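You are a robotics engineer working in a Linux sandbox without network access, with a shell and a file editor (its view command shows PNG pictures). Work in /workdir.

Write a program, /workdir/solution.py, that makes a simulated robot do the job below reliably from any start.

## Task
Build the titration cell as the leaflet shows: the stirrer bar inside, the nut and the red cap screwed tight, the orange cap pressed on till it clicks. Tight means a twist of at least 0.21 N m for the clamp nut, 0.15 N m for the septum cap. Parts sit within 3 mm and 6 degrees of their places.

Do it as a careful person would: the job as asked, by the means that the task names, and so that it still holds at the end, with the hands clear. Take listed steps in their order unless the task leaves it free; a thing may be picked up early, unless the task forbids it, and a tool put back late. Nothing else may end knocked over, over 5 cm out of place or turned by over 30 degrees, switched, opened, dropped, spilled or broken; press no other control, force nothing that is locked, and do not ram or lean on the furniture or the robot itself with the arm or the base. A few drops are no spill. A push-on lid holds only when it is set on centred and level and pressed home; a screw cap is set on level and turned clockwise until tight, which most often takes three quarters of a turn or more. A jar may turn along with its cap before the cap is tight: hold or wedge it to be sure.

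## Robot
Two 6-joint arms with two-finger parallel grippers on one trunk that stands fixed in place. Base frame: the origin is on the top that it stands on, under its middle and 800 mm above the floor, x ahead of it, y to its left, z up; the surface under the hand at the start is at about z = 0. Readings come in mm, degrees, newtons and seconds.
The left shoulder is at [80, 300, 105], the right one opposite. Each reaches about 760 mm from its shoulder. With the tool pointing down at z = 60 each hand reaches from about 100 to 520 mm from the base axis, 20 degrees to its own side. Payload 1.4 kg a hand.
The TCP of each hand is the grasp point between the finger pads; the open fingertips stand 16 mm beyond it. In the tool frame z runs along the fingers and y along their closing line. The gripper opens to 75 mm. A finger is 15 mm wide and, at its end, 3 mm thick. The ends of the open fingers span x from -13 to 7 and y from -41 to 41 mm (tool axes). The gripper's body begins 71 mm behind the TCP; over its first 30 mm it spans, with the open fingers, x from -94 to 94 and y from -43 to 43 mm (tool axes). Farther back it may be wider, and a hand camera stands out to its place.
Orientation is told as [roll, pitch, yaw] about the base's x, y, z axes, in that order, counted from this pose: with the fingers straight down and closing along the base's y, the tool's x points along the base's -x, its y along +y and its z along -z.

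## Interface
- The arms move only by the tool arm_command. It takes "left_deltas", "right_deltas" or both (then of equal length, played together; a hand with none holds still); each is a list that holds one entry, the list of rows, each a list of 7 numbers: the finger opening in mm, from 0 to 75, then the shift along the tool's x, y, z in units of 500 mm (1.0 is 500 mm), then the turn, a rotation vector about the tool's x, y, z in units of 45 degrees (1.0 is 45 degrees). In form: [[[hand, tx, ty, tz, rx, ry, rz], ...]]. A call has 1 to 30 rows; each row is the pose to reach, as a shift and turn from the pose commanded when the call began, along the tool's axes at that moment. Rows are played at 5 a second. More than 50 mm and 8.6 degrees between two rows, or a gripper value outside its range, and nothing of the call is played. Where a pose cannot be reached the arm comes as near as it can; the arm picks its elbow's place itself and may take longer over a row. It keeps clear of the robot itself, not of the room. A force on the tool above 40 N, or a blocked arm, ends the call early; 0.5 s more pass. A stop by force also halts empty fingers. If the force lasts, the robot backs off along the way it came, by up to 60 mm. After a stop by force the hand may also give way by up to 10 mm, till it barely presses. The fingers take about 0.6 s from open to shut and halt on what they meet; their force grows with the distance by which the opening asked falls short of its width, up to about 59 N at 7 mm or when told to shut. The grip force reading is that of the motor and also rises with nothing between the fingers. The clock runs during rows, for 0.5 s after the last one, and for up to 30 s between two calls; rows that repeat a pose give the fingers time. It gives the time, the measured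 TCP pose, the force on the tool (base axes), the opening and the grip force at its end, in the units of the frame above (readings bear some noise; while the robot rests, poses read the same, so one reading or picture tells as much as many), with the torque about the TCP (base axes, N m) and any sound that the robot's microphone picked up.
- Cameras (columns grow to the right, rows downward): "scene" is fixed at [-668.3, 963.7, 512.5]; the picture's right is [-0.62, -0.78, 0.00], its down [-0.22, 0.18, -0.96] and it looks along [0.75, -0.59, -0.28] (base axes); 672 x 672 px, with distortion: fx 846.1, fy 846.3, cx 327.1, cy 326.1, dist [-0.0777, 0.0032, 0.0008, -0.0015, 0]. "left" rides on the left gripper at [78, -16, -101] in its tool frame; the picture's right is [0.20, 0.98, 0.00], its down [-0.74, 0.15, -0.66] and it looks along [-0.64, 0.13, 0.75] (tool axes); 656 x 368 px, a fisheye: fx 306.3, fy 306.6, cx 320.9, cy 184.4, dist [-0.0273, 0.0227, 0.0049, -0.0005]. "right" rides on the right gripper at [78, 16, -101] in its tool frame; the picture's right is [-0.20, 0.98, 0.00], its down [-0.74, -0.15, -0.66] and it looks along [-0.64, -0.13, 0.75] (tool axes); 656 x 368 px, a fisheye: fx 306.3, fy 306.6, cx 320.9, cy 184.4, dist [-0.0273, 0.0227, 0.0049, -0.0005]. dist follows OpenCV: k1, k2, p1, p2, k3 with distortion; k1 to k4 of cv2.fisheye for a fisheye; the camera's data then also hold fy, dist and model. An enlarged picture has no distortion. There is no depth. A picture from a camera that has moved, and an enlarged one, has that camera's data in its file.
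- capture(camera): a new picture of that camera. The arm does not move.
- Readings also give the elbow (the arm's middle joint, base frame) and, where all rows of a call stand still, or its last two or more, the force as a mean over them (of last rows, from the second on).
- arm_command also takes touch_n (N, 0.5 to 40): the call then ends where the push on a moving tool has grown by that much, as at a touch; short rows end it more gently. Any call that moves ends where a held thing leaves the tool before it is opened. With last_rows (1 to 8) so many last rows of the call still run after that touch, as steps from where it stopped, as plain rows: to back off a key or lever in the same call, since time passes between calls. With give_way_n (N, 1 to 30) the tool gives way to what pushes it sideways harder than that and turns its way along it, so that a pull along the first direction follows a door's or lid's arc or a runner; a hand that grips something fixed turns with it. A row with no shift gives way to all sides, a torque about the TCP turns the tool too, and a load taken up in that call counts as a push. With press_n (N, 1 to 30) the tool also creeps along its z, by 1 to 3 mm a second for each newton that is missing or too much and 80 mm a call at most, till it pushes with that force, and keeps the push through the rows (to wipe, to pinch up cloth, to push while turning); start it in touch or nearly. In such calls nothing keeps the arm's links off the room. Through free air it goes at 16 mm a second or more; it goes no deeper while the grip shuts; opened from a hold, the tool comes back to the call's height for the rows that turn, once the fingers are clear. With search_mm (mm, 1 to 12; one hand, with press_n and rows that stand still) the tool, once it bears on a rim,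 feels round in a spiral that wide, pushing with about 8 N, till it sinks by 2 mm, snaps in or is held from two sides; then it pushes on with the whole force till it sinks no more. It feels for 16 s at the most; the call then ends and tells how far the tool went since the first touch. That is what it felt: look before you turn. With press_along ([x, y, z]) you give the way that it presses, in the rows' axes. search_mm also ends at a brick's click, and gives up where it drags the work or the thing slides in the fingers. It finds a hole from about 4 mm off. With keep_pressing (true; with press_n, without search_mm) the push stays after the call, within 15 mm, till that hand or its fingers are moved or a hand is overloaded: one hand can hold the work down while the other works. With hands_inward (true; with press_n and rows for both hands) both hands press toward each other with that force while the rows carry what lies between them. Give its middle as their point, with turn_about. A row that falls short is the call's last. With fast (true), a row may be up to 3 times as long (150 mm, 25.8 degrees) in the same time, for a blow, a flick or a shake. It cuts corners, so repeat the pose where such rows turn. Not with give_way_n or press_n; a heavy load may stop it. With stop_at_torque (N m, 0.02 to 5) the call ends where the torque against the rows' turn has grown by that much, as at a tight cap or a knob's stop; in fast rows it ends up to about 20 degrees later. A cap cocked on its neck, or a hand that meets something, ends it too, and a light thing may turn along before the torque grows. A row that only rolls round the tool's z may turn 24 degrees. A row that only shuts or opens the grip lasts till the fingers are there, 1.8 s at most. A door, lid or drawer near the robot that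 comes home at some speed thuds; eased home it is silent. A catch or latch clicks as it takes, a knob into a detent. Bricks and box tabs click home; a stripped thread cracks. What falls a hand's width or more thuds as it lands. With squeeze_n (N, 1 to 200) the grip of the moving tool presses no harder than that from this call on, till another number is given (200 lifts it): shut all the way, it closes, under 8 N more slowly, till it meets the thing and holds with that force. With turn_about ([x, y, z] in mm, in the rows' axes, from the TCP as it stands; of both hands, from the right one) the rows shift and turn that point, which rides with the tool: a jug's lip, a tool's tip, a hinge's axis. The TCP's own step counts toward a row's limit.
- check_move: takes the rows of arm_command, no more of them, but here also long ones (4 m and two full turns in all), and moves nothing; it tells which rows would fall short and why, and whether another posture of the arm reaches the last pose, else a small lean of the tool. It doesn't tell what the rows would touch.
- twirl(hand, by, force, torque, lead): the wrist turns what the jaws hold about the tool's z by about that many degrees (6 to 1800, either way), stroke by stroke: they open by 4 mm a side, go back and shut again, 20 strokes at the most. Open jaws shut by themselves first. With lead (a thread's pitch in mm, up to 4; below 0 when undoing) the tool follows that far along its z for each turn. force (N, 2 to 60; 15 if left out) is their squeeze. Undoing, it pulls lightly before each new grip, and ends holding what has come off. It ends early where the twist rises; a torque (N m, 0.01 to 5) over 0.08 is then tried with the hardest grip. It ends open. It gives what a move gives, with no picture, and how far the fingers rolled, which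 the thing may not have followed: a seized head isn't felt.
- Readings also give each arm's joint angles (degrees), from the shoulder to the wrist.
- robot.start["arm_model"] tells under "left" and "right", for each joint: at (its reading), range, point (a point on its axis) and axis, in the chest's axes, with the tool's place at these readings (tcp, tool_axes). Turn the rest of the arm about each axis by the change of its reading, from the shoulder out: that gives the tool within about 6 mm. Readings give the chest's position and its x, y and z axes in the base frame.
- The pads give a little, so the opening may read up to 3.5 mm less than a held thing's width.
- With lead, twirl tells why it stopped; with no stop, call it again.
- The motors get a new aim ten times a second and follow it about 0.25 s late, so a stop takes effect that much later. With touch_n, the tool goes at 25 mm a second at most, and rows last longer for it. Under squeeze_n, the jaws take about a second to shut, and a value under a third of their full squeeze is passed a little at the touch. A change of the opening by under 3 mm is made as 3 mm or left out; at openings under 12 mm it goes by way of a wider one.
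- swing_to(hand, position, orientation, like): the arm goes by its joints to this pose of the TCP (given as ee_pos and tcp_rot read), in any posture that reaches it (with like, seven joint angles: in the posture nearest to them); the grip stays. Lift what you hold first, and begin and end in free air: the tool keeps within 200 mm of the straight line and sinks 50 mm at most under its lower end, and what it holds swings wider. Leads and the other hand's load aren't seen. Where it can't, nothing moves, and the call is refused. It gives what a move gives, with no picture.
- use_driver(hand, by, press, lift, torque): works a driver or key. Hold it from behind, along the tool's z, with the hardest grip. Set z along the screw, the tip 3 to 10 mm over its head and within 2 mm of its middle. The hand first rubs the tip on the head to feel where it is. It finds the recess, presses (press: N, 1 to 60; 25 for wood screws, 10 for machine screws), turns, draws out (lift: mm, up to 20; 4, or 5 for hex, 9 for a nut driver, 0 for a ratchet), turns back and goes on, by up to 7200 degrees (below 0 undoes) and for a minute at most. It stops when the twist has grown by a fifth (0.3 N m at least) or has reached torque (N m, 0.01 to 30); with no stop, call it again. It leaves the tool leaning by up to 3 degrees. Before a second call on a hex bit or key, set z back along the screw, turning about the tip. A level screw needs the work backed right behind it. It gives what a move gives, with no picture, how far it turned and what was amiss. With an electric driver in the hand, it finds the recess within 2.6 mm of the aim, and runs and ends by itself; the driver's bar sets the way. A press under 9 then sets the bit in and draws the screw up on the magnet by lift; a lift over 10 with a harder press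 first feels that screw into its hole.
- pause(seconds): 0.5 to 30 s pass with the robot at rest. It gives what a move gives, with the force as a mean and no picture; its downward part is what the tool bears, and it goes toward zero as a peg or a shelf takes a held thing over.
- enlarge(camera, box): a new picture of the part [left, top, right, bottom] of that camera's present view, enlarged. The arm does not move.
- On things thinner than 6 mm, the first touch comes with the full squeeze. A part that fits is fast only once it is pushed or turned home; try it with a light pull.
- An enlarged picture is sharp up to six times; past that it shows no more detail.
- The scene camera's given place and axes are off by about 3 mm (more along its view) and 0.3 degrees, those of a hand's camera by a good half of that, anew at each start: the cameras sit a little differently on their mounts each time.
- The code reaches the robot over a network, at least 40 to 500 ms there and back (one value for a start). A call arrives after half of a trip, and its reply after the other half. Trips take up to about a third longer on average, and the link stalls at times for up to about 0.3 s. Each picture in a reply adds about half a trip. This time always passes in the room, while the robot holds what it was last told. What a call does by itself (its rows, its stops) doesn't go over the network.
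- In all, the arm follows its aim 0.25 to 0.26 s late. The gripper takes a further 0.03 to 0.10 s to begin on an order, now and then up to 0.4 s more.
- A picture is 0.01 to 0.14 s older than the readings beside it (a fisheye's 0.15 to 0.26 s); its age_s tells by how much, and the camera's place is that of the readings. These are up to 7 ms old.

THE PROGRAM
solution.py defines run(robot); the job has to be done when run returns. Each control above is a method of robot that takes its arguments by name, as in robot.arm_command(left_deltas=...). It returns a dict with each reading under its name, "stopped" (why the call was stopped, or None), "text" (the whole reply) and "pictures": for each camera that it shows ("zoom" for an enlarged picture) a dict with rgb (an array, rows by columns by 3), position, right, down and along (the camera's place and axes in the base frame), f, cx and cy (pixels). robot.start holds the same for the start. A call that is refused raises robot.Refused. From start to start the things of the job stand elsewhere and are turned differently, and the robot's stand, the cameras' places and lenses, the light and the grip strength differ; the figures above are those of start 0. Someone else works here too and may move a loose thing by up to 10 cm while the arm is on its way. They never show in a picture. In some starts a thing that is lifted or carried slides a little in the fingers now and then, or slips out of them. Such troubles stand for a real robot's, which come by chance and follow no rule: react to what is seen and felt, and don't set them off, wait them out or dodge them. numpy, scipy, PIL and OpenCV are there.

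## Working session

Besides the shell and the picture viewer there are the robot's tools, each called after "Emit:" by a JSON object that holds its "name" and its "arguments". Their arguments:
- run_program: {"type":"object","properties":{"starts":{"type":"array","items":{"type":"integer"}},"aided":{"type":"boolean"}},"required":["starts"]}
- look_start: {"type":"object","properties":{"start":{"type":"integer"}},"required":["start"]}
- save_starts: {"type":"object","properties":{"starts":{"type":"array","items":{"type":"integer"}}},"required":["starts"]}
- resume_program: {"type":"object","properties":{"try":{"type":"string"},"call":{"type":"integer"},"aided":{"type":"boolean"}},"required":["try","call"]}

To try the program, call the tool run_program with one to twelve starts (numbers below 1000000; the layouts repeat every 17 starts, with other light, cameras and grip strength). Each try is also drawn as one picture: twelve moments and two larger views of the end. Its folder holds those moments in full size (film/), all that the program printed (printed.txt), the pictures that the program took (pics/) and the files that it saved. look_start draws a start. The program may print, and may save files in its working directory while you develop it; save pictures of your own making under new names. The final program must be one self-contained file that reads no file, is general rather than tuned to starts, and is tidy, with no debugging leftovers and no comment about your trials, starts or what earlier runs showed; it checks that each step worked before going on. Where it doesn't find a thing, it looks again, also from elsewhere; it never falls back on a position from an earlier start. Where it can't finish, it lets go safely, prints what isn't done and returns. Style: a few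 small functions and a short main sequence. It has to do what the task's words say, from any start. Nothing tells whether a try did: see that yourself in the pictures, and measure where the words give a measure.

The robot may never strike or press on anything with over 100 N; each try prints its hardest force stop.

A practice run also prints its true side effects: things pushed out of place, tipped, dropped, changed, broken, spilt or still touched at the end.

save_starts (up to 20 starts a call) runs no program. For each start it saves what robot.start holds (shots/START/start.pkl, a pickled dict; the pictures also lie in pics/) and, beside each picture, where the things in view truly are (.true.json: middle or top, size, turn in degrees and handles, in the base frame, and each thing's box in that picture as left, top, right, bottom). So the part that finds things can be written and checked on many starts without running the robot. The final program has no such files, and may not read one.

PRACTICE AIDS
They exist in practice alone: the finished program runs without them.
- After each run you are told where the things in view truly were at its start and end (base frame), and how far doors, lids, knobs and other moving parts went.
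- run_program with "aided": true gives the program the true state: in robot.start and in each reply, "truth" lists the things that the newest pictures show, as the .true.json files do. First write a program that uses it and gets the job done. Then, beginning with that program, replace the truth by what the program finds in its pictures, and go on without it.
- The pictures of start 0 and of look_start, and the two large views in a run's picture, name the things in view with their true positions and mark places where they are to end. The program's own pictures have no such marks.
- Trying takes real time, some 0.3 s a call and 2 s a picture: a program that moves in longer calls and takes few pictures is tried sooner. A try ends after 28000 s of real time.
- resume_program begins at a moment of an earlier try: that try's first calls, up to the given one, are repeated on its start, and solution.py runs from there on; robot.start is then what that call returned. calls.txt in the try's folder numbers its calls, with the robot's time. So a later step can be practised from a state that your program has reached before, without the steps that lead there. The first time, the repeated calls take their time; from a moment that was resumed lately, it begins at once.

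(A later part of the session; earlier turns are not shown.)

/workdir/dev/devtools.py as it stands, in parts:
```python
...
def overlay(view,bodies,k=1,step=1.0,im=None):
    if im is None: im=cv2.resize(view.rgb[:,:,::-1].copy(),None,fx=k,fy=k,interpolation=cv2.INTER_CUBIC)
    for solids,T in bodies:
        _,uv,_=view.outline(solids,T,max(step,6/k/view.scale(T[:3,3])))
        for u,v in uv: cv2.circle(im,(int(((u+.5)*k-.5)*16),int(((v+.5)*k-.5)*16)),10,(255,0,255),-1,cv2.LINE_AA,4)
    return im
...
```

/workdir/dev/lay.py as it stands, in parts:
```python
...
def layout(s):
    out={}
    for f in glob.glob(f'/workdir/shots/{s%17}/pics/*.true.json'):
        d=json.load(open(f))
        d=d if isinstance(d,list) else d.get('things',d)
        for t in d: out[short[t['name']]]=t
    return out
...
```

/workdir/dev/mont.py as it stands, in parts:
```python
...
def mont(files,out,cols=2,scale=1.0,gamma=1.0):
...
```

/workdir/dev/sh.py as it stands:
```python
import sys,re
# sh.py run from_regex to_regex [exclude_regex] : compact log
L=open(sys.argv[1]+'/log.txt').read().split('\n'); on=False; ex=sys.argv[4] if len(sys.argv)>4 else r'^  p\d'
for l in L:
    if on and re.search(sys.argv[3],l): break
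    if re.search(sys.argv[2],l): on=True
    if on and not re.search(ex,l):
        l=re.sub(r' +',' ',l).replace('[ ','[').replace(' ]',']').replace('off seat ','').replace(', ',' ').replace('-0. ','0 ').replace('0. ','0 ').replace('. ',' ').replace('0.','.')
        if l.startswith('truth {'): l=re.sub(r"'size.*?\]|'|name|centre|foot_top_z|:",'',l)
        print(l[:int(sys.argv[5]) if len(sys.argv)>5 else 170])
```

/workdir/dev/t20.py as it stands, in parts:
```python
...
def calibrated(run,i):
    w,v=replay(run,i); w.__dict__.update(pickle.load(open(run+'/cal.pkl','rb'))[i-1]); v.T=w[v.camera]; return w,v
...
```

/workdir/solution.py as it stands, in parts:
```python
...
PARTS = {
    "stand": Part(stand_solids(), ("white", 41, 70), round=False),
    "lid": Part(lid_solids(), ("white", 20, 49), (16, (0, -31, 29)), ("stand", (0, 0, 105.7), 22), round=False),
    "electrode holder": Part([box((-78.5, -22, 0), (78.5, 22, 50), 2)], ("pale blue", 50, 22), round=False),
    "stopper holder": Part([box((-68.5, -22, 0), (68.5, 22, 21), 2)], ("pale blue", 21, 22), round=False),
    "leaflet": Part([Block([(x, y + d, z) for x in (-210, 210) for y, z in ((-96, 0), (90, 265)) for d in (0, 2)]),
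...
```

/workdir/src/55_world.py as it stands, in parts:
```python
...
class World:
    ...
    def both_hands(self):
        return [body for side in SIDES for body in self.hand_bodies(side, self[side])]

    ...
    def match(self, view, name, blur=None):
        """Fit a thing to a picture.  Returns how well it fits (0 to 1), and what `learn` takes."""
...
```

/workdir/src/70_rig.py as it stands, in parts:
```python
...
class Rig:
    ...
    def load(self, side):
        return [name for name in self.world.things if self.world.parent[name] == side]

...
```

View /workdir/start0/pics/000_scene.png

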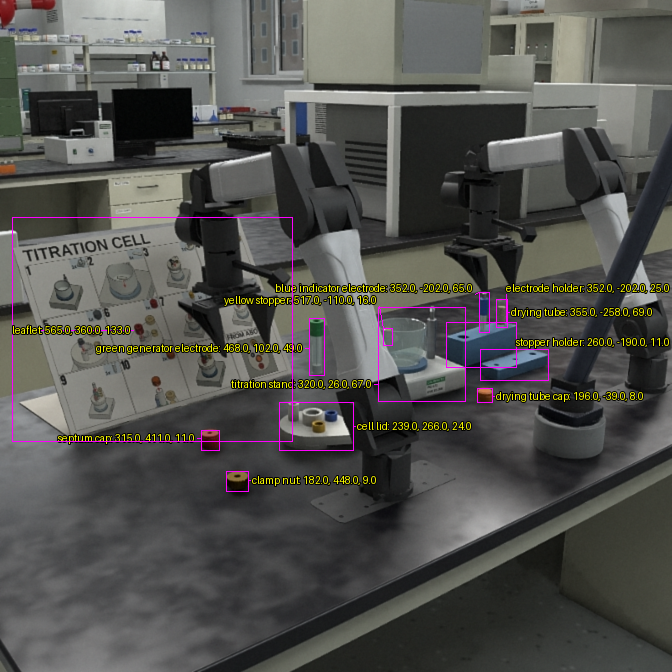

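```bash
cd /workdir && cat dev/t20.py dev/t22.py dev/t23.py dev/lay.py dev/crop.py dev/mont.py; python3 dev/lay.py; ls runs/013_start102 runs/013_start102/dbg | head -60; cat dev/main8.py
```

```text
exec(open('/workdir/dev/lib.py').read())
from multiprocessing import Pool
def cal(run):
    s=int(run.split('start')[1]); tw=true_world(s); w=World(pickle.load(open(run+'/start.pkl','rb'))); vs=[replay(run,i) for i in range(1,13)]
    for n in tw.things: w.put(n,tw[n],spread(.5,.4))
    for _,v in vs:
        for n,t in v.truth.items(): w.put(*truth_pose(t),spread(.5,.4) if not t['tilt'] else spread(3,20))
    out=[]
    for rep in range(2):
        for i,(u,v) in enumerate(vs):
            for h in SIDES: w.moved(h,u.read[h],u.opening[h])
            for n in('stand','lid','electrode holder','stopper holder'):
                v.T=w[v.camera]
                if v.inside(v.project(carry(w[n],PARTS[n].middle)),20):
                    sh,les=w.match(v,n)
                    if sh>0.45: w.learn(*les)
            if rep: out.append(dict(flaws={k:x.copy() for k,x in w.flaws.items()},read=dict(w.read),opening=dict(w.opening),parent=dict(w.parent),local=dict(w.local),P=w.P.copy()))
    pickle.dump(out,open(run+'/cal.pkl','wb'))
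def calibrated(run,i):
    w,v=replay(run,i); w.__dict__.update(pickle.load(open(run+'/cal.pkl','rb'))[i-1]); v.T=w[v.camera]; return w,v
RUNS=sorted(glob.glob('/workdir/runs/013_*'))
if __name__=='__main__':
    Pool(2).map(cal,RUNS); tiles={n:[] for n in PARTS if PARTS[n].round}
    for run in RUNS:
        best={}
        for i in range(1,13):
            w,v=calibrated(run,i)
            for n in tiles:
                p=PARTS[n]; P=carry(w[n],UP*p.mark_height); c=v.project(P); sc=v.scale(P)
                scr=w.screens(v.eye,P,20,n)+[b for h in SIDES for b in w.hand_bodies(h,w[h])]
                if v.inside(c,22) and not hidden(v.eye,P+circle(5)*10,scr).any() and sc>best.get(n,(0,))[0]:
                    k=50/(30*sc); M=np.array([[k,0,50-k*c[0]],[0,k,50-k*c[1]]]); best[n]=(sc,cv2.warpAffine(v.rgb[:,:,::-1],M,(100,100),flags=cv2.INTER_CUBIC))
        for n in tiles: tiles[n].append(best[n][1] if n in best else np.zeros((100,100,3),np.uint8))
    mont([t for ts in tiles.values() for t in ts],'/tmp/b.png',12)
"""offline finder on the recorded survey"""
exec(open('/workdir/dev/lib.py').read())
from multiprocessing import Pool
class R:
    def picture(s,side,points=None): s.v.T=s.world[s.v.camera]; s.n+=points is not None; return s.v
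def go(run):
    s=int(run.split('start')[1]); tw=true_world(s); rig=R(); rig.n=0; w=rig.world=World(pickle.load(open(run+'/start.pkl','rb'))); vs=[replay(run,i) for i in (1,2,3,4,5,7,8,9,10,11)]
    for _,v in vs:
        for n,t in v.truth.items(): tw.put(*truth_pose(t),spread(1,1))
    t0=time.time(); log=[]; _i=identify
    def ident(world,view,name,ray):
        r=_i(world,view,name,ray)
        if r: log.append('%s@%d'%(name[:5],k))
        return r
    globals()['identify']=ident
    for names,order in ((BULKY,range(10)),(list(PARTS)[::-1],range(9,-1,-1))):
        if names is not BULKY: names=sorted(PARTS,key=lambda n:PARTS[n].colour=='grey')
        for k in order:
            u,rig.v=vs[k]
            for h in SIDES: w.moved(h,u.read[h],u.opening[h])
            scan(rig,rig.v.camera.split()[0],names)
    globals()['identify']=_i; out='%d %.0fs z%d '%(s,time.time()-t0,rig.n)
    for n in PARTS:
        if n not in w.things: out+=' MISSING:'+n; continue
        p=PARTS[n]; e=carry(w[n],p.middle)-carry(tw[n],p.middle); a=angle(w[n][:3,2],tw[n][:3,2]) if p.round else abs((gap(w[n],tw[n])[5]+90)%180-90 if 'holder' in n else gap(w[n],tw[n])[5])
        out+=' %s:%.0f'%(n[:3],norm(e)) if norm(e)<8 and a<6 else ' BAD:%s%s/%.0f'%(n,e.round(),a)
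    return out+('\n   '+' '.join(log) if 'BAD' in out else '')
if __name__=='__main__':
    runs=[r for r in sorted(glob.glob('/workdir/runs/013_*')) if len(sys.argv)<2 or r[-3:] in sys.argv]
    for o in Pool(2).imap(go,runs): print(o,flush=True)
"""scores of true and false hypotheses for the bulky things in wide survey pictures"""
exec(open('/workdir/dev/t20.py').read().split("if __name__")[0])
def go(run):
    out=[]
    for i in (1,2,3,4,5,7,8,9,10,11):
        if '107' in run and i>6: continue
        w,v=calibrated(run,i); true={n:w[n] for n in w.things}
        for n in BULKY:
            for m in true:
                if m not in ANCHORS or n in ANCHORS: w.forget(m)
                else: w.put(m,true[m],spread(1,1))
            p=PARTS[n]; v.T=w[v.camera]
            for ray in spots(v,p,tint(v,p.colour),uncovered(w,v))[:2]:
                LOG.clear(); P=w.P.copy(); u=__import__('copy').deepcopy(w); identify(u,v,n,ray)
                if LOG:
                    _,a,b,c,T=max(LOG,key=lambda x:x[1]+x[2]-(x[3]<.6)); g=gap(T,true[n]); ok=norm(g[:3])<12 and abs((g[5]+90)%180-90 if 'hold' in n else g[5])<6
                    out.append((run[-3:],i,n,ok,a,b,c))
    return out
if __name__=='__main__':
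    R=sum(Pool(2).map(go,RUNS),[]); pickle.dump(R,open('/tmp/R.pkl','wb'))
    for n in BULKY:
        for ok in(True,False):
            x=sorted([r for r in R if r[2]==n and r[3]==ok and r[6]>.6],key=lambda r:-r[4]-r[5]); print(n,ok,len(x),len({r[0] for r in x}),' '.join('%d/%d'%(r[4]*100,r[5]*100) for r in (x[::max(1,len(x)//12)]+x[-1:] if ok else x[:8])))
import json,glob,sys
short={'titration stand':'stand','cell lid':'lid','stirrer bar':'bar','septum':'sept','yellow stopper':'stop','blue indicator electrode':'blue','green generator electrode':'green','drying tube':'tube','clamp nut':'nut','septum cap':'red','drying tube cap':'org','electrode holder':'EH','stopper holder':'SH','leaflet':'leaf'}
def layout(s):
    out={}
    for f in glob.glob(f'/workdir/shots/{s%17}/pics/*.true.json'):
        d=json.load(open(f))
        d=d if isinstance(d,list) else d.get('things',d)
        for t in d: out[short[t['name']]]=t
    return out
if __name__=='__main__':
    for s in range(17):
        L=layout(s); print(s,' '.join('%s(%d,%d%s)'%(k,*L[k]['centre'][:2],',%d'%L[k]['yaw'] if k in('stand','lid','EH','SH','leaf') else '') for k in short.values() if k in L))
"""crop.py run out cols half gamma  i:name ... : enlarged crops around the estimated part, with overlay beside"""
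exec(open('/workdir/dev/lib.py').read())
def crop(run,i,name,mm=None,px=330,truth=False,gamma=0.7,both=True,at=None):
    w,v=replay(run,i); p=PARTS[name]
    T=w[name]
    sh,les=w.match(v,name)
    if les is not None and sh>0.2: T=nudged(T,les[2])
    c=carry(T,p.middle if at is None else at); uv=v.project(c); h=(mm or p.size*1.35)*v.scale(c); k=px/(2*h)
    M=np.array([[k,0,-k*uv[0]+px/2],[0,k,-k*uv[1]+px/2]])
    im=cv2.warpAffine(v.rgb[:,:,::-1],M,(px,px),flags=cv2.INTER_CUBIC); im=(255*(im/255.)**gamma).astype(np.uint8)
    o=im.copy(); _,q,_=v.outline(p.solids,T,6/k/v.scale(c))
    for u in q@M[:,:2].T+M[:,2]: cv2.circle(o,(int(u[0]*16),int(u[1]*16)),12,(255,0,255),-1,cv2.LINE_AA,4)
    cv2.putText(im,'%d %.2f'%(i,sh),(3,14),0,.5,(0,255,255),1)
    return [im,o] if both else [o]
if __name__=='__main__':
    run,out,cols=sys.argv[1],sys.argv[2],int(sys.argv[3]); ims=[]
    for a in sys.argv[4:]:
        i,n=a.split(':'); n=[k for k in PARTS if k.startswith(n)][0]; ims+=crop(run,int(i),n)
    mont(ims,out,cols)
import sys, cv2, numpy as np
def mont(files,out,cols=2,scale=1.0,gamma=1.0):
    ims=[cv2.imread(f) if isinstance(f,str) else f for f in files]
    h=max(i.shape[0] for i in ims); w=max(i.shape[1] for i in ims)
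    ims=[cv2.copyMakeBorder(i,0,h-i.shape[0],0,w-i.shape[1],cv2.BORDER_CONSTANT) for i in ims]
    while len(ims)%cols: ims.append(np.zeros_like(ims[0]))
    m=np.vstack([np.hstack(ims[i:i+cols]) for i in range(0,len(ims),cols)])
    if scale!=1: m=cv2.resize(m,None,fx=scale,fy=scale,interpolation=cv2.INTER_AREA if scale<1 else cv2.INTER_CUBIC)
    if gamma!=1: m=(255*(m/255.)**gamma).astype(np.uint8)
    cv2.imwrite(out,m)
if __name__=='__main__':
    mont(sys.argv[5:],sys.argv[1],int(sys.argv[2]),float(sys.argv[3]),float(sys.argv[4]))
0 stand(320,26,175) lid(239,266,118) sept(388,-332) stop(517,-110) blue(352,-202) green(468,102) tube(355,-258) nut(182,448) red(315,411) org(196,-39) EH(352,-202,-87) SH(260,-190,-90) leaf(565,360,-86)
1 stand(173,-11,117) lid(331,177,-115) bar(301,-155) sept(438,-400) stop(545,-362) blue(391,-239) green(519,-276) tube(406,-293) nut(449,243) red(280,390) org(291,294) EH(391,-239,-75) SH(260,-290,-90) leaf(583,218,-90)
2 stand(340,150,-90) lid(287,553,-121) bar(447,149) sept(434,-2) stop(453,-150) blue(381,-110) green(129,-179) tube(380,-166) nut(222,217) red(263,299) org(375,41) EH(381,-110,-91) SH(260,-90,-90) leaf(563,464,-85)
3 stand(413,-133,46) lid(164,-134,110) bar(174,-418) sept(170,-309) stop(262,-258) blue(355,-371) green(362,50) tube(340,-425) nut(-1,147) red(296,45) org(265,229) EH(355,-371,-105) SH(210,-340,-90) leaf(516,239,-88)
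4 stand(304,15,10) lid(376,271,-25) sept(301,-192) stop(188,-255) blue(367,-204) green(507,-133) tube(374,-260) nut(183,175) red(299,152) org(128,-45) EH(367,-204,-83) SH(250,-188,-82) leaf(578,368,-91)
5 stand(316,-57,-81) lid(263,214,179) bar(110,-176) sept(160,-476) stop(129,-137) blue(399,-318) green(214,-213) tube(426,-366) nut(63,-120) red(260,59) org(152,205) EH(400,-317,-62) SH(210,-340,-90) leaf(532,97,-90)
6 stand(353,-87,-166) lid(339,112,-162) bar(187,-424) sept(170,-372) stop(290,-260) blue(478,-353) green(311,-493) tube(472,-409) nut(192,-93) red(437,162) org(195,69) EH(478,-353,-96) SH(260,-390,-90) leaf(581,155,-89)
7 stand(346,80,-86) lid(356,272,-92) sept(309,-330) stop(134,-157) blue(489,-64) green(232,-37) tube(490,-120) nut(242,242) red(419,368) org(323,434) EH(489,-64,-89) SH(260,-190,-90) leaf(572,343,-90)
8 stand(366,-28,168) lid(197,175,87) bar(434,-293) stop(185,-189) blue(345,-240) green(141,-197) tube(339,-295) nut(392,331) red(321,367) org(217,-40) EH(345,-240,-96) SH(260,-290,-90) leaf(570,264,-92)
9 stand(340,-150,-90) lid(113,-129,-155) bar(343,-246) sept(297,-313) stop(377,-460) blue(474,-285) green(467,-153) tube(465,-341) nut(568,-96) red(329,254) org(197,-341) EH(473,-285,-99) SH(260,-390,-90) leaf(582,167,-89)
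10 stand(373,-35,-29) lid(241,205,-33) bar(102,103) sept(149,-310) stop(193,-70) blue(318,-258) green(142,71) tube(304,-312) nut(232,34) red(276,374) org(234,90) EH(318,-258,-104) SH(210,-240,-90) leaf(533,329,-90)
11 stand(194,-93,-78) lid(135,100,6) bar(357,-451) sept(299,-494) stop(352,-90) blue(406,-329) green(333,9) tube(412,-384) nut(284,76) red(398,-144) org(345,-171) EH(406,-329,-84) SH(210,-340,-90) leaf(508,224,-88)
12 stand(286,29,-44) lid(318,304,124) bar(461,-25) sept(320,-211) stop(511,-164) blue(372,-182) green(457,-276) tube(375,-238) nut(435,300) red(131,81) org(448,-87) EH(372,-182,-87) SH(260,-190,-90) leaf(579,350,-90)
13 stand(327,-81,-19) lid(152,135,50) bar(296,-345) sept(299,-290) stop(517,-480) blue(468,-358) green(123,-171) tube(490,-409) nut(392,67) red(289,51) org(355,-285) EH(468,-358,-67) SH(260,-390,-90) leaf(569,121,-90)
14 stand(437,98,87) lid(220,379,22) bar(307,-114) sept(460,-73) stop(378,-190) blue(386,-74) green(326,-207) tube(374,-129) nut(367,435) red(370,232) org(285,94) EH(386,-74,-102) SH(260,-90,-90) leaf(542,485,-95)
15 stand(233,-198,-84) lid(197,-12,-51) bar(319,-327) sept(469,-361) stop(200,-496) blue(436,-254) green(440,-115) tube(419,-307) nut(253,121) red(379,189) org(78,95) EH(436,-254,-107) SH(260,-390,-90) leaf(516,176,-88)
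16 stand(291,29,-83) lid(138,447,47) bar(412,-124) sept(442,-31) stop(414,-362) blue(468,-190) green(121,-184) tube(457,-245) nut(318,158) red(340,387) org(285,345) EH(468,-190,-101) SH(260,-190,-90) leaf(583,323,-90)
runs/013_start102:
cal.pkl
calls.txt
dbg
film
film.png
log.txt
pics
printed.txt
solution.py
start.pkl

runs/013_start102/dbg:
001.pkl
001.png
002.pkl
002.png
003.pkl
003.png
004.pkl
004.png
005.pkl
005.png
006.pkl
006.png
007.pkl
007.png
008.pkl
008.png
009.pkl
009.png
010.pkl
010.png
011.pkl
011.png
012.pkl
012.png
SURVEY=[(10,60),(-40,90),(-60,110),(-20,-90),(10,-110),(45,0)]
def run(robot):
    rig=Rig(instrument(robot)); w=rig.world
    for side in SIDES: rig.shift(side,UP*15); rig.park(side)
    for side in SIDES:
        rig.grip[side]=10
        for p in SURVEY: rig.park(side,*p); rig.picture(side)
```

```bash
cd /workdir && cat > dev/t24.py <<'EOF'
exec(open('/workdir/dev/t20.py').read().split("if __name__")[0])
run=sys.argv[1]; ims=[]
for i in (1,2,3,4,5,7,8,9,10,11):
    w,v=calibrated(run,i); v.screens=w.both_hands()
    ims.append(overlay(v,[(PARTS[n].solids,w[n]) for n in ('leaflet',)],step=6))
mont(ims,'/tmp/a.png',3,1.0,0.8)
EOF
python3 dev/t24.py runs/013_start102; python3 - <<'EOF'
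import sys; sys.path.insert(0,'/workdir/dev')
from lay import layout
for s in (0,5,14): print(layout(s)['leaf'])
EOF
```

```text
{'name': 'leaflet', 'centre': [565.0, 360.0, 133.0], 'size': [420.0, 193.0, 265.0], 'yaw': -86.0, 'tilt': 0, 'foot_top_z': [0.0, 265.0], 'box': [45, 154, 612, 477]}
{'name': 'leaflet', 'centre': [532.0, 97.0, 133.0], 'size': [420.0, 193.0, 265.0], 'yaw': -90.0, 'tilt': 0, 'foot_top_z': [0.0, 265.0], 'box': [-23, 28, 327, 492]}
{'name': 'leaflet', 'centre': [542.0, 485.0, 133.0], 'size': [420.0, 193.0, 265.0], 'yaw': -95.0, 'tilt': 0, 'foot_top_z': [0.0, 265.0], 'box': [251, 115, 633, 500]}
```

View /tmp/a.png

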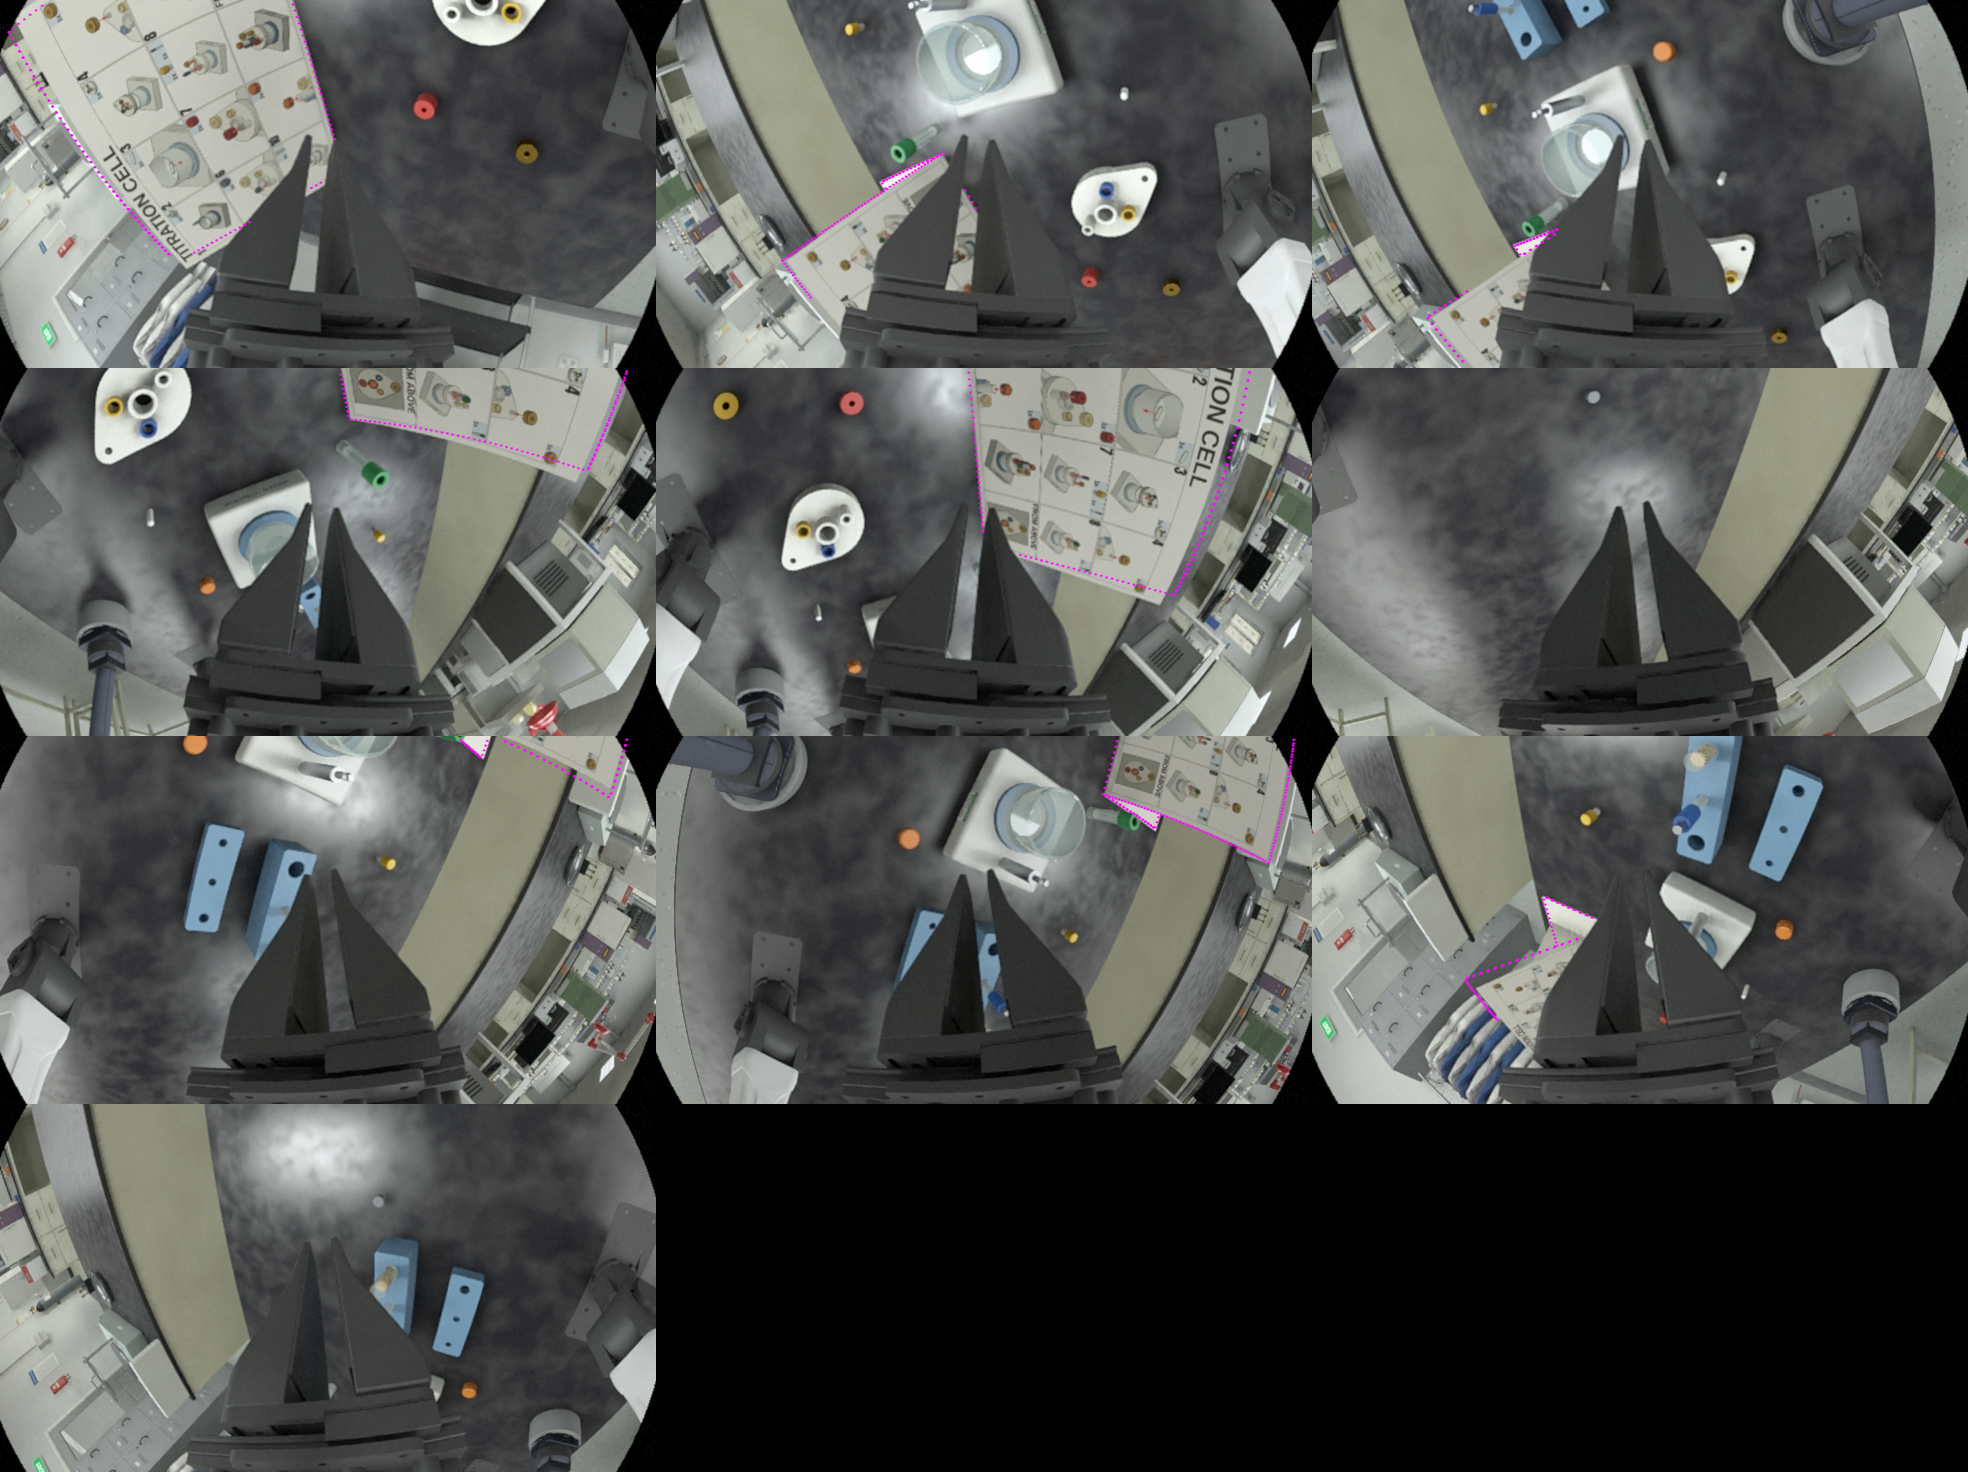

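```bash
cd /workdir && for r in runs/015_start1 runs/015_start6 runs/015_start12; do echo $r; python3 - $r <<'EOF'
import sys,re
L=open(sys.argv[1]+'/log.txt').read().split('\n'); out=''
for l in L:
    if l.startswith('==') or l.startswith('range'): out+='\n'+l+': '
    m=re.search(r'turn (\S+) tw (\S+)',l)
    if m: out+=' %d'%round(float(m.group(2))*100)
    if 'regrip' in l: out+=' |'
print('\n'.join(x[:700] for x in out.split('\n') if 'range' in x or 'nut' in x or 'red' in x))
EOF
done; python3 dev/sh.py runs/015_start12 '== red' '== yellow' | tail -22
```

```text
runs/015_start1
== clamp nut: 
range 0 0:  | | | | | | | | | | | | | |
== red cap: 
range 40 0:  0 2 -1 3 |
== red cap: 
range 70 0:  8 9 6 4 9 2 | 2 6 8 8 1 6 | 3 1 7 2 7 3 | 6 5 6 10 5 2 | 3 3 1 7 6 5 | -1 4 9 3 8 4 | 6 3 5 6 8 4 | 5 5 8 5 5 5 | 3 5 3 7 4 4 | 2 2 8 5 2 5 | 5 24 36
== orange cap: 
runs/015_start6
== clamp nut: 
range 30 55:  4 8 7 | 6 9 5 3 3 6 6 7 | 12 8 6 9 2 3 6 8 | 5 5 7 6 7 4 3 10 | 4 1 7 4 3 6 2 10 | 3 6 5 8 7 5 3 8 | 7 7 5 3 6 4 8 8 | 6 6 8 7 8 8 10 9 | 6 6 3 5 5 6 9 9 | 7 8 3 7 5 8 8 6 | 6 11 10 7 9 11 9 4 | 7 7 8 7 10 8 10 4 | 9 7 4 7 6 10 9 7 | 6 4 7 5 9 6 6 9 |
== red cap: 
== red cap: 
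range 50 50:  3 9 6 7 8 | 6 9 3 5 6 4 4 5 -2 | 4 6 5 3 5 5 5 5 6 | 4 3 7 4 4 5 3 5 7 | 3 4 2 1 4 3 6 5 6 | 3 9 7 8 3 2 5 5 6 | 4 0 9 2 6 5 3 5 4 | 6 9 21 21 35
== orange cap: 
runs/015_start12
== clamp nut: 
range 0 0:  | | | | | | | | | | | | | |
== red cap: 
range 0 0:  | |
== orange cap: 
== red cap
left None held [6.9 0 23.4] [-.5 0 -.9] 23.4
 over c372 [-.1 0 21.2] tilt .1 lag [-.1 0 .7 -.1 -.1 .] F [-.9 -.9 -.1] [-.01 .03 .0] q4 68 g 23.4
 down c393 [1.4 -.7 -53.4] tilt .4 lag [-1.5 .9 -5.1 .3 .3 -.] F [1.2 -.8 2.2] [.01 .05 -.02] q4 50 g 23.4
 eased c394 [1.6 -.6 -53.3] tilt .4 lag [-1.7 .8 -2.2 .3 .3 -.] F [-.4 -.6 -.5] [-.02 .0 .02] q4 50 g 23.4
 seen c396 [.9 -1.5 -53.] tilt .3 lag [-1.7 .8 -2.2 .3 .3 -.] F [-.4 -.6 -.5] [-.02 .0 .02] q4 50 g 23.4
range 0 0
 regrip c401 [1.1 -1.2 -53.] tilt .3 lag [0 0 0 0 0 .] F [-.9 .3 -.1] [.01 -.03 .01] q4 50 g 36.4
 regrip c411 [1.7 -.7 -53.1] tilt .4 lag [.6 -1.3 2.2 -.4 -.3 -.2] F [-1.2 1.6 -.4] [-.05 -.02 .0] q4 50 g 37.4
MISHAP the fingers missed the red cap
truth { septum cap  [286.0 23.0 58.0]  yaw 2.0 tilt 90  [43.0 73.0]}
```

```bash
cd /workdir && python3 dev/sh.py runs/015_start6 '== yellow' 'zzz' | head -70; tail -5 runs/015_start6/calls.txt | cut -c1-300
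```

```text
== yellow stopper
right None held [9.6 0 35.5] [-.4 0 -.9] 16.3
 over c734 [-.2 0 16.8] tilt .1 lag [0 0 0 0 0 .] F [.5 -.2 .7] [-.02 .06 .02] q4 67 g 16.3
 down c739 [.4 1.4 -.3] tilt .7 lag [-.5 -1.3 -6.8 -.4 .6 .1] F [1.0 .6 6.9] [-.04 .05 .02] q4 62 g 16.3
 eased c740 [.7 1 -.3] tilt .7 lag [-.8 -.9 -2.9 -.4 .6 .1] F [-.1 -.3 3.4] [-.06 .06 .02] q4 62 g 16.3
 seen c742 [.9 .9 -.5] tilt .8 lag [-.8 -.9 -2.9 -.4 .6 .1] F [-.1 -.3 3.4] [-.06 .06 .02] q4 62 g 16.3
 pressed 5 c744 [.3 1.5 -.4] tilt .6 lag [-.3 -1.6 -3 -.3 .4 -.] F [.8 -.3 2.5] [-.04 .09 .01] q4 62 g 16.3
 pressed 10 c746 [1.1 .8 -.6] tilt .8 lag [-1 -.8 -2.8 -.4 .6 .1] F [-2.1 -.7 .8] [.05 .0 .06] q4 62 g 16.3
 pressed 20 c748 [.9 1.1 -.5] tilt .7 lag [-.9 -1 -2.9 -.6 .4 .] F [-1.1 -1.9 1.9] [-.02 .0 .04] q4 62 g 16.3
 end c752 [1 1 -.4] tilt .2 lag [-.9 0 2.3 -.1 -.1 -.1] F [-1.7 -.9 -.9] [.04 .0 .0] q4 70 g 3.4
truth { yellow stopper  [335.0 -102.0 14.0]  yaw 154.0 tilt 0  [124.0 156.0]}
== blue electrode
right None held [55.4 -.7 94.4] [-.5 0 -.8] 15.5
 over c801 [.6 .3 8.8] tilt .2 lag [-.5 .1 -1 -.1 .1 .1] F [-.2 .9 .7] [-.03 .05 -.01] q4 68 g 15.6
 down c808 [1.8 .4 .3] tilt .9 lag [-1.5 .1 -7.3 -.5 .6 .2] F [.8 .5 5.1] [-.05 .1 -.01] q4 48 g 15.6
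 eased c809 [1.6 .9 .3] tilt .9 lag [-1.3 -.4 -3.9 -.5 .6 .2] F [-1.6 -.1 -1.0] [.01 .03 .0] q4 48 g 15.6
 seen c811 [.7 .7 .1] tilt .5 lag [-1.3 -.4 -3.9 -.5 .6 .2] F [-1.6 -.1 -1.0] [.01 .03 .0] q4 48 g 15.6
 pressed 5 c813 [1 .3 .1] tilt .5 lag [-1.6 0 -3.9 -.5 .6 .1] F [-.4 -.6 .8] [.01 .02 .0] q4 48 g 15.6
 pressed 10 c815 [.4 1.6 .1] tilt .5 lag [-.9 -1.4 -3.9 -.4 .6 .] F [-.3 -1.0 1.0] [.0 .05 .03] q4 48 g 15.6
 pressed 20 c817 [1.4 .9 .3] tilt .6 lag [-1.7 -.6 -4.1 -.5 .7 .2] F [-.7 -.2 .8] [.01 -.01 .04] q4 48 g 15.6
 end c821 [.4 .6 -.1] tilt .2 lag [-1.3 .3 -1.3 -.4 .7 .2] F [-1.2 -.9 -1.2] [.03 -.04 .03] q4 55 g 28.6
truth { blue indicator electrode  [378.0 -92.0 121.0]  yaw -55.0 tilt 0  [62.0 18.0]}
== green electrode
right [[1 0 0 14.]
 [0 1 0 -2.]
 [0 0 1 .]
 [0 0 0 1.]] held [26 .2 10.] [-.3 0 -1.] 24.8
 ! 843 ['right hand out of reach approached as far as the arm can: row 25 (row 25: joint 4 at its end (1 is at the shoulder); short by 9.0 mm and 4.0 degrees)']
 ! 844 ['right hand out of reach approached as far as the arm can: row 4 (row 4: joint 4 at its end (1 is at the shoulder); short by 7.0 mm and 3.0 degrees)']
 ! 847 ['right hand out of reach approached as far as the arm can: row 4 (row 4: joint 4 at its end (1 is at the shoulder); short by 7.0 mm and 3.0 degrees)']
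 ! 850 ['right hand out of reach approached as far as the arm can: row 4 (row 4: joint 4 at its end (1 is at the shoulder); short by 6.0 mm and 3.0 degrees)']
 ! 853 ['right hand out of reach approached as far as the arm can: row 3 (row 3: joint 4 at its end (1 is at the shoulder); short by 7.0 mm and 3.0 degrees)']
 over c853 [4.1 -191.7 145.5] tilt 21.4 lag [0 0 0 0 0 .] F [-.5 -.2 -.4] [-.01 .0 -.04] q4 88 g 24.8
 down c894 [12.4 -184.4 -7.4] tilt 23.2 lag [-7.9 -6.4 -6.4 -.4 1.8 -.5] F [-.6 -.2 3.9] [.01 -.01 .02] q4 37 g 24.8
 eased c895 [12.3 -184.2 -7.3] tilt 23.2 lag [-7.8 -6.5 -2.1 -.4 1.8 -.6] F [-.3 -1.2 .9] [-.01 -.04 .01] q4 37 g 24.8
 seen c897 [1.8 -186.2 -72.3] tilt 22.9 lag [-7.8 -6.5 -2.1 -.4 1.8 -.6] F [-.3 -1.2 .9] [-.01 -.04 .01] q4 37 g 24.8
 pressed 5 c899 [1.9 -187.3 -72.2] tilt 22.9 lag [-7.7 -5.5 -2.1 -.4 1.9 -.6] F [-1.8 .4 1.7] [-.01 -.06 -.05] q4 37 g 24.8
 pressed 10 c901 [1.5 -187.4 -72.] tilt 23.0 lag [-7.2 -5.1 -2.2 -.5 1.9 -.7] F [-1.0 .3 -.6] [.02 -.14 -.01] q4 37 g 24.8
 pressed 20 c903 [-6.5 -188 -84.9] tilt 19.6 lag [4.2 -4.1 9.2 -.2 -1.7 -.4] F [-.8 .7 -.6] [-.01 .04 .02] q4 39 g 24.1
 end c907 [-6.6 -188.5 -84.3] tilt 19.7 lag [-2.4 -5.1 4.7 -.5 0 -.5] F [-.2 .2 .0] [.0 -.01 .01] q4 46 g 38.2
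truth { green generator electrode  [352.0 -21.0 12.0]  yaw 144.0 tilt 88  [-8.0 32.0]}
== drying tube
right None held [14.3 0 58.7] [-.3 0 -1.] 17.7
 over c962 [.7 .3 15.3] tilt .3 lag [-.6 -.3 .9 -.1 .3 .1] F [.9 .8 .3] [-.02 .01 .02] q4 48 g 17.7
 down c989 [6.3 1.3 -66.8] tilt 1.8 lag [-6.1 -1.5 -6.3 -.1 1.8 -.2] F [-2.1 -.1 5.8] [-.01 .08 -.03] q4 26 g 17.5
 eased c990 [6.4 .9 -66.7] tilt 1.9 lag [-6.1 -1.2 -1.8 -.1 1.9 -.1] F [-1.8 .2 .8] [-.03 .01 .01] q4 26 g 17.7
 seen c992 [6.8 .9 -66.7] tilt 2.1 lag [-6.1 -1.2 -1.8 -.1 1.9 -.1] F [-1.8 .2 .8] [-.03 .01 .01] q4 26 g 17.7
 pressed 5 c994 [7.1 .8 -67.] tilt 1.9 lag [-6.6 -1.2 -1.6 -.1 1.7 -.] F [-2.1 .4 1.8] [.04 -.01 -.03] q4 26 g 17.5
 pressed 10 c996 [7.2 .9 -66.8] tilt 1.9 lag [-6.7 -1.3 -1.8 -.1 1.7 -.1] F [-.8 .0 1.1] [.0 .03 .0] q4 26 g 17.5
 ! 997 ["right hand out of reach approached as far as the arm can: row 8 (row 8: the arm would meet the robot's body; short by 6.0 mm and 1.0 degrees)"]
 ! 998 ["right hand out of reach approached as far as the arm can: row 1 (row 1: the arm would meet the robot's body; short by 24.0 mm and 5.0 degrees)"]
 pressed 20 c998 [2.3 1.8 -71.8] tilt .6 lag [0 0 0 0 0 .] F [.8 .0 14.3] [-.06 -.29 .03] q4 27 g 17.5
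 end c1002 [2.3 1.8 -71.8] tilt .6 lag [53.9 1.2 44 2.6 -15.2 -.4] F [-.3 .5 -.5] [.01 -.03 -.01] q4 44 g 3.4
truth { drying tube  [29.0 -268.0 1.0]  yaw -85.0 tilt 90  [-2.0 22.0]}
== orange cap
right None held [7.3 -.1 2.2] [-.6 0 -.8] 23.8
 ! 1032 ['left hand out of reach approached as far as the arm can: row 25 (row 25: the arm would meet the other arm; short by 11.0 mm and 4.0 degrees)']
 ! 1033 ['right hand out of reach approached as far as the arm can: row 1 (row 1: the arm would meet the other arm; short by 26.0 mm and 1.0 degrees)']
 over c1057 [.9 -.7 15.5] tilt .3 lag [-.8 .6 -.4 .2 0 .1] F [-.7 .1 .7] [.0 .05 -.04] q4 21 g 23.8
 down c1068 [3.4 .9 -22.9] tilt 1.1 lag [-3.6 -1.1 -5.3 -.1 1 -.1] F [.2 -.2 2.1] [-.04 .07 -.01] q4 8 g 23.8
 eased c1069 [3.4 0 -23.] tilt 1.1 lag [-3.6 -.3 -2.8 -.1 1 -.1] F [.9 .7 1.0] [-.04 -.02 .0] q4 8 g 23.8
 seen c1070 [2.7 3.1 -29.3] tilt 2.7 lag [-3.6 -.3 -2.8 -.1 1 -.1] F [.9 .7 1.0] [-.04 -.02 .0] q4 8 g 23.8
 pressed 5 c1072 [2.6 3.3 -29.] tilt 2.7 lag [-3.5 -.4 -3 -.4 1 -.4] F [-.3 -1.1 2.0] [.01 .01 .0] q4 8 g 23.8
 pressed 10 c1074 [2.8 3.6 -28.9] tilt 2.8 lag [-3.7 -.8 -3 -.2 1.1 -.2] F [1.3 .7 .8] [.02 .02 .01] q4 8 g 23.8
 pressed 15 c1076 [2.9 2.1 -28.9] tilt 2.9 lag [-3.8 .6 -2.8 -.1 1.1 -.] F [-1.5 .2 1.1] [-.01 .0 .05] q4 8 g 23.8
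 ! 1077 ["right hand out of reach approached as far as the arm can: row 10 (row 10: the arm would meet the robot's body; short by 9.0 mm and 2.0 degrees)"]
 ! 1078 ["right hand out of reach approached as far as the arm can: row 1 (row 1: the arm would meet the robot's body; short by 29.0 mm and 6.0 degrees)"]
 pressed 20 c1078 [-3.1 2.3 -34.8] tilt 1.0 lag [0 0 0 0 0 .] F [1.6 1.7 14.6] [-.01 -.1 .0] q4 9 g 23.8
 ! 1079 ["right hand out of reach approached as far as the arm can: row 1 (row 1: the arm would meet the robot's body; short by 12.0 mm and 2.0 degrees)"]
 ! 1080 ["right hand out of reach approached as far as the arm can: row 1 (row 1: the arm would meet the robot's body; short by 29.0 mm and 6.0 degrees)"]
1082 1835.2 s arm_command
1083 1836.0 s arm_command
1084 1838.4 s arm_command
1085 1838.5 s enlarge
1086 1839.0 s enlarge
```

```bash
cd /workdir && grep -h '   !' runs/*/log.txt | sed -E 's/^ *! [0-9]+ //; s/[0-9.]+/N/g' | sort | uniq -c | sort -rn | cut -c1-260 | head -20; echo; for r in runs/015_start1 runs/015_start6 runs/015_start12; do python3 - $r <<'EOF'
import sys,re
L=open(sys.argv[1]+'/log.txt').read().split('\n'); out='';on=False
for l in L:
    if l.startswith('=='): out+=' '+l[3:7]+':'; on=True
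    if 'held' in l: on=False
    m=re.match(r'  p\d+ . [a-z ]+ (\S+)',l)
    if m and on: out+=' '+m.group(1)[2:4]
print(out)
EOF
done; python3 - <<'EOF'
import pickle
s=pickle.load(open('/workdir/shots/0/start.pkl','rb')); print(list(s)); print(s['arm_model']['left']['range'])
EOF
```

```text
     42 ['left hand out of reach, approached as far as the arm can: row N (row N: the arm would meet the other arm; short by N mm and N degrees)']
     16 ['head pan, tilt: [N, N]']
     16 ["left hand out of reach, approached as far as the arm can: row N (row N: the arm can't take that pose from this posture; short by N mm and N degrees)"]
     11 ["right hand out of reach, approached as far as the arm can: row N (row N: the arm would meet the robot's body; short by N mm and N degrees)"]
      5 ['right hand out of reach, approached as far as the arm can: row N (row N: joint N at its end (N is at the shoulder); short by N mm and N degrees)']
      3 ['stopped in row N (left hand): the held thing left the tool; the commanded pose is now the measured one']
      1 ['stops so far: N, the hardest at N N']
      1 ['stops so far: N, the hardest at N N', 'stopped in row N (right hand): the force on the tool passed its limit at N N (the readings are from after the stop); the commanded pose is now the measured one']
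      1 ['right hand out of reach, approached as far as the arm can: row N (row N: the arm would meet the other arm; short by N mm and N degrees)']
      1 ['left hand out of reach, approached as far as the arm can: row N (row N: joint N at its end (N is at the shoulder); short by N mm and N degrees)']
      1 ['heard: thud']
      1 ['heard: thud', 'stopped in row N (left hand): the held thing left the tool; the commanded pose is now the measured one']

 lid: 75 86 82 82 clam: 72 75 76 78 sept: 86 83 84 72 red : 81 81 81 83 red : 79 78 63 78 yell: 84 83 82 84 blue: 77 70 66 66 gree: 58 62 68 66 dryi: 60 56 57 44 oran: 84 84 85 87
 lid: 82 83 83 82 lid: 77 78 78 78 clam: 75 77 71 76 sept: 79 82 79 67 red : 80 78 78 82 red : 81 78 78 39 yell: 83 84 83 82 blue: 75 75 72 75 gree: 47 52 53 45 dryi: 60 65 62 55 oran: 78 83 84 82
 lid: 76 75 72 71 clam: 76 77 76 76 sept: 83 42 79 70 red : 82 80 79 79 yell: 81 84 81 79 blue: 77 66 67 68 gree: 57 58 67 68 dryi: 58 53 51 42 oran:
['stopped', 'text', 'clock', 'left_ee_pos', 'left_tcp_rot', 'left_wrist_force', 'left_torque', 'left_opening', 'left_finger_force', 'left_joint angles', 'left_elbow', 'right_ee_pos', 'right_tcp_rot', 'right_wrist_force', 'right_torque', 'right_opening', 'right_finger_force', 'right_joint angles', 'right_elbow', 'chest position', 'chest axes', 'pictures', 'arm_model']
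[[-148.0, 173.0], [-88.0, 118.0], [0.0, 0.0], [2.0, 175.0], [-88.0, 88.0], [2.0, 178.0], [-118.0, 118.0]]
```

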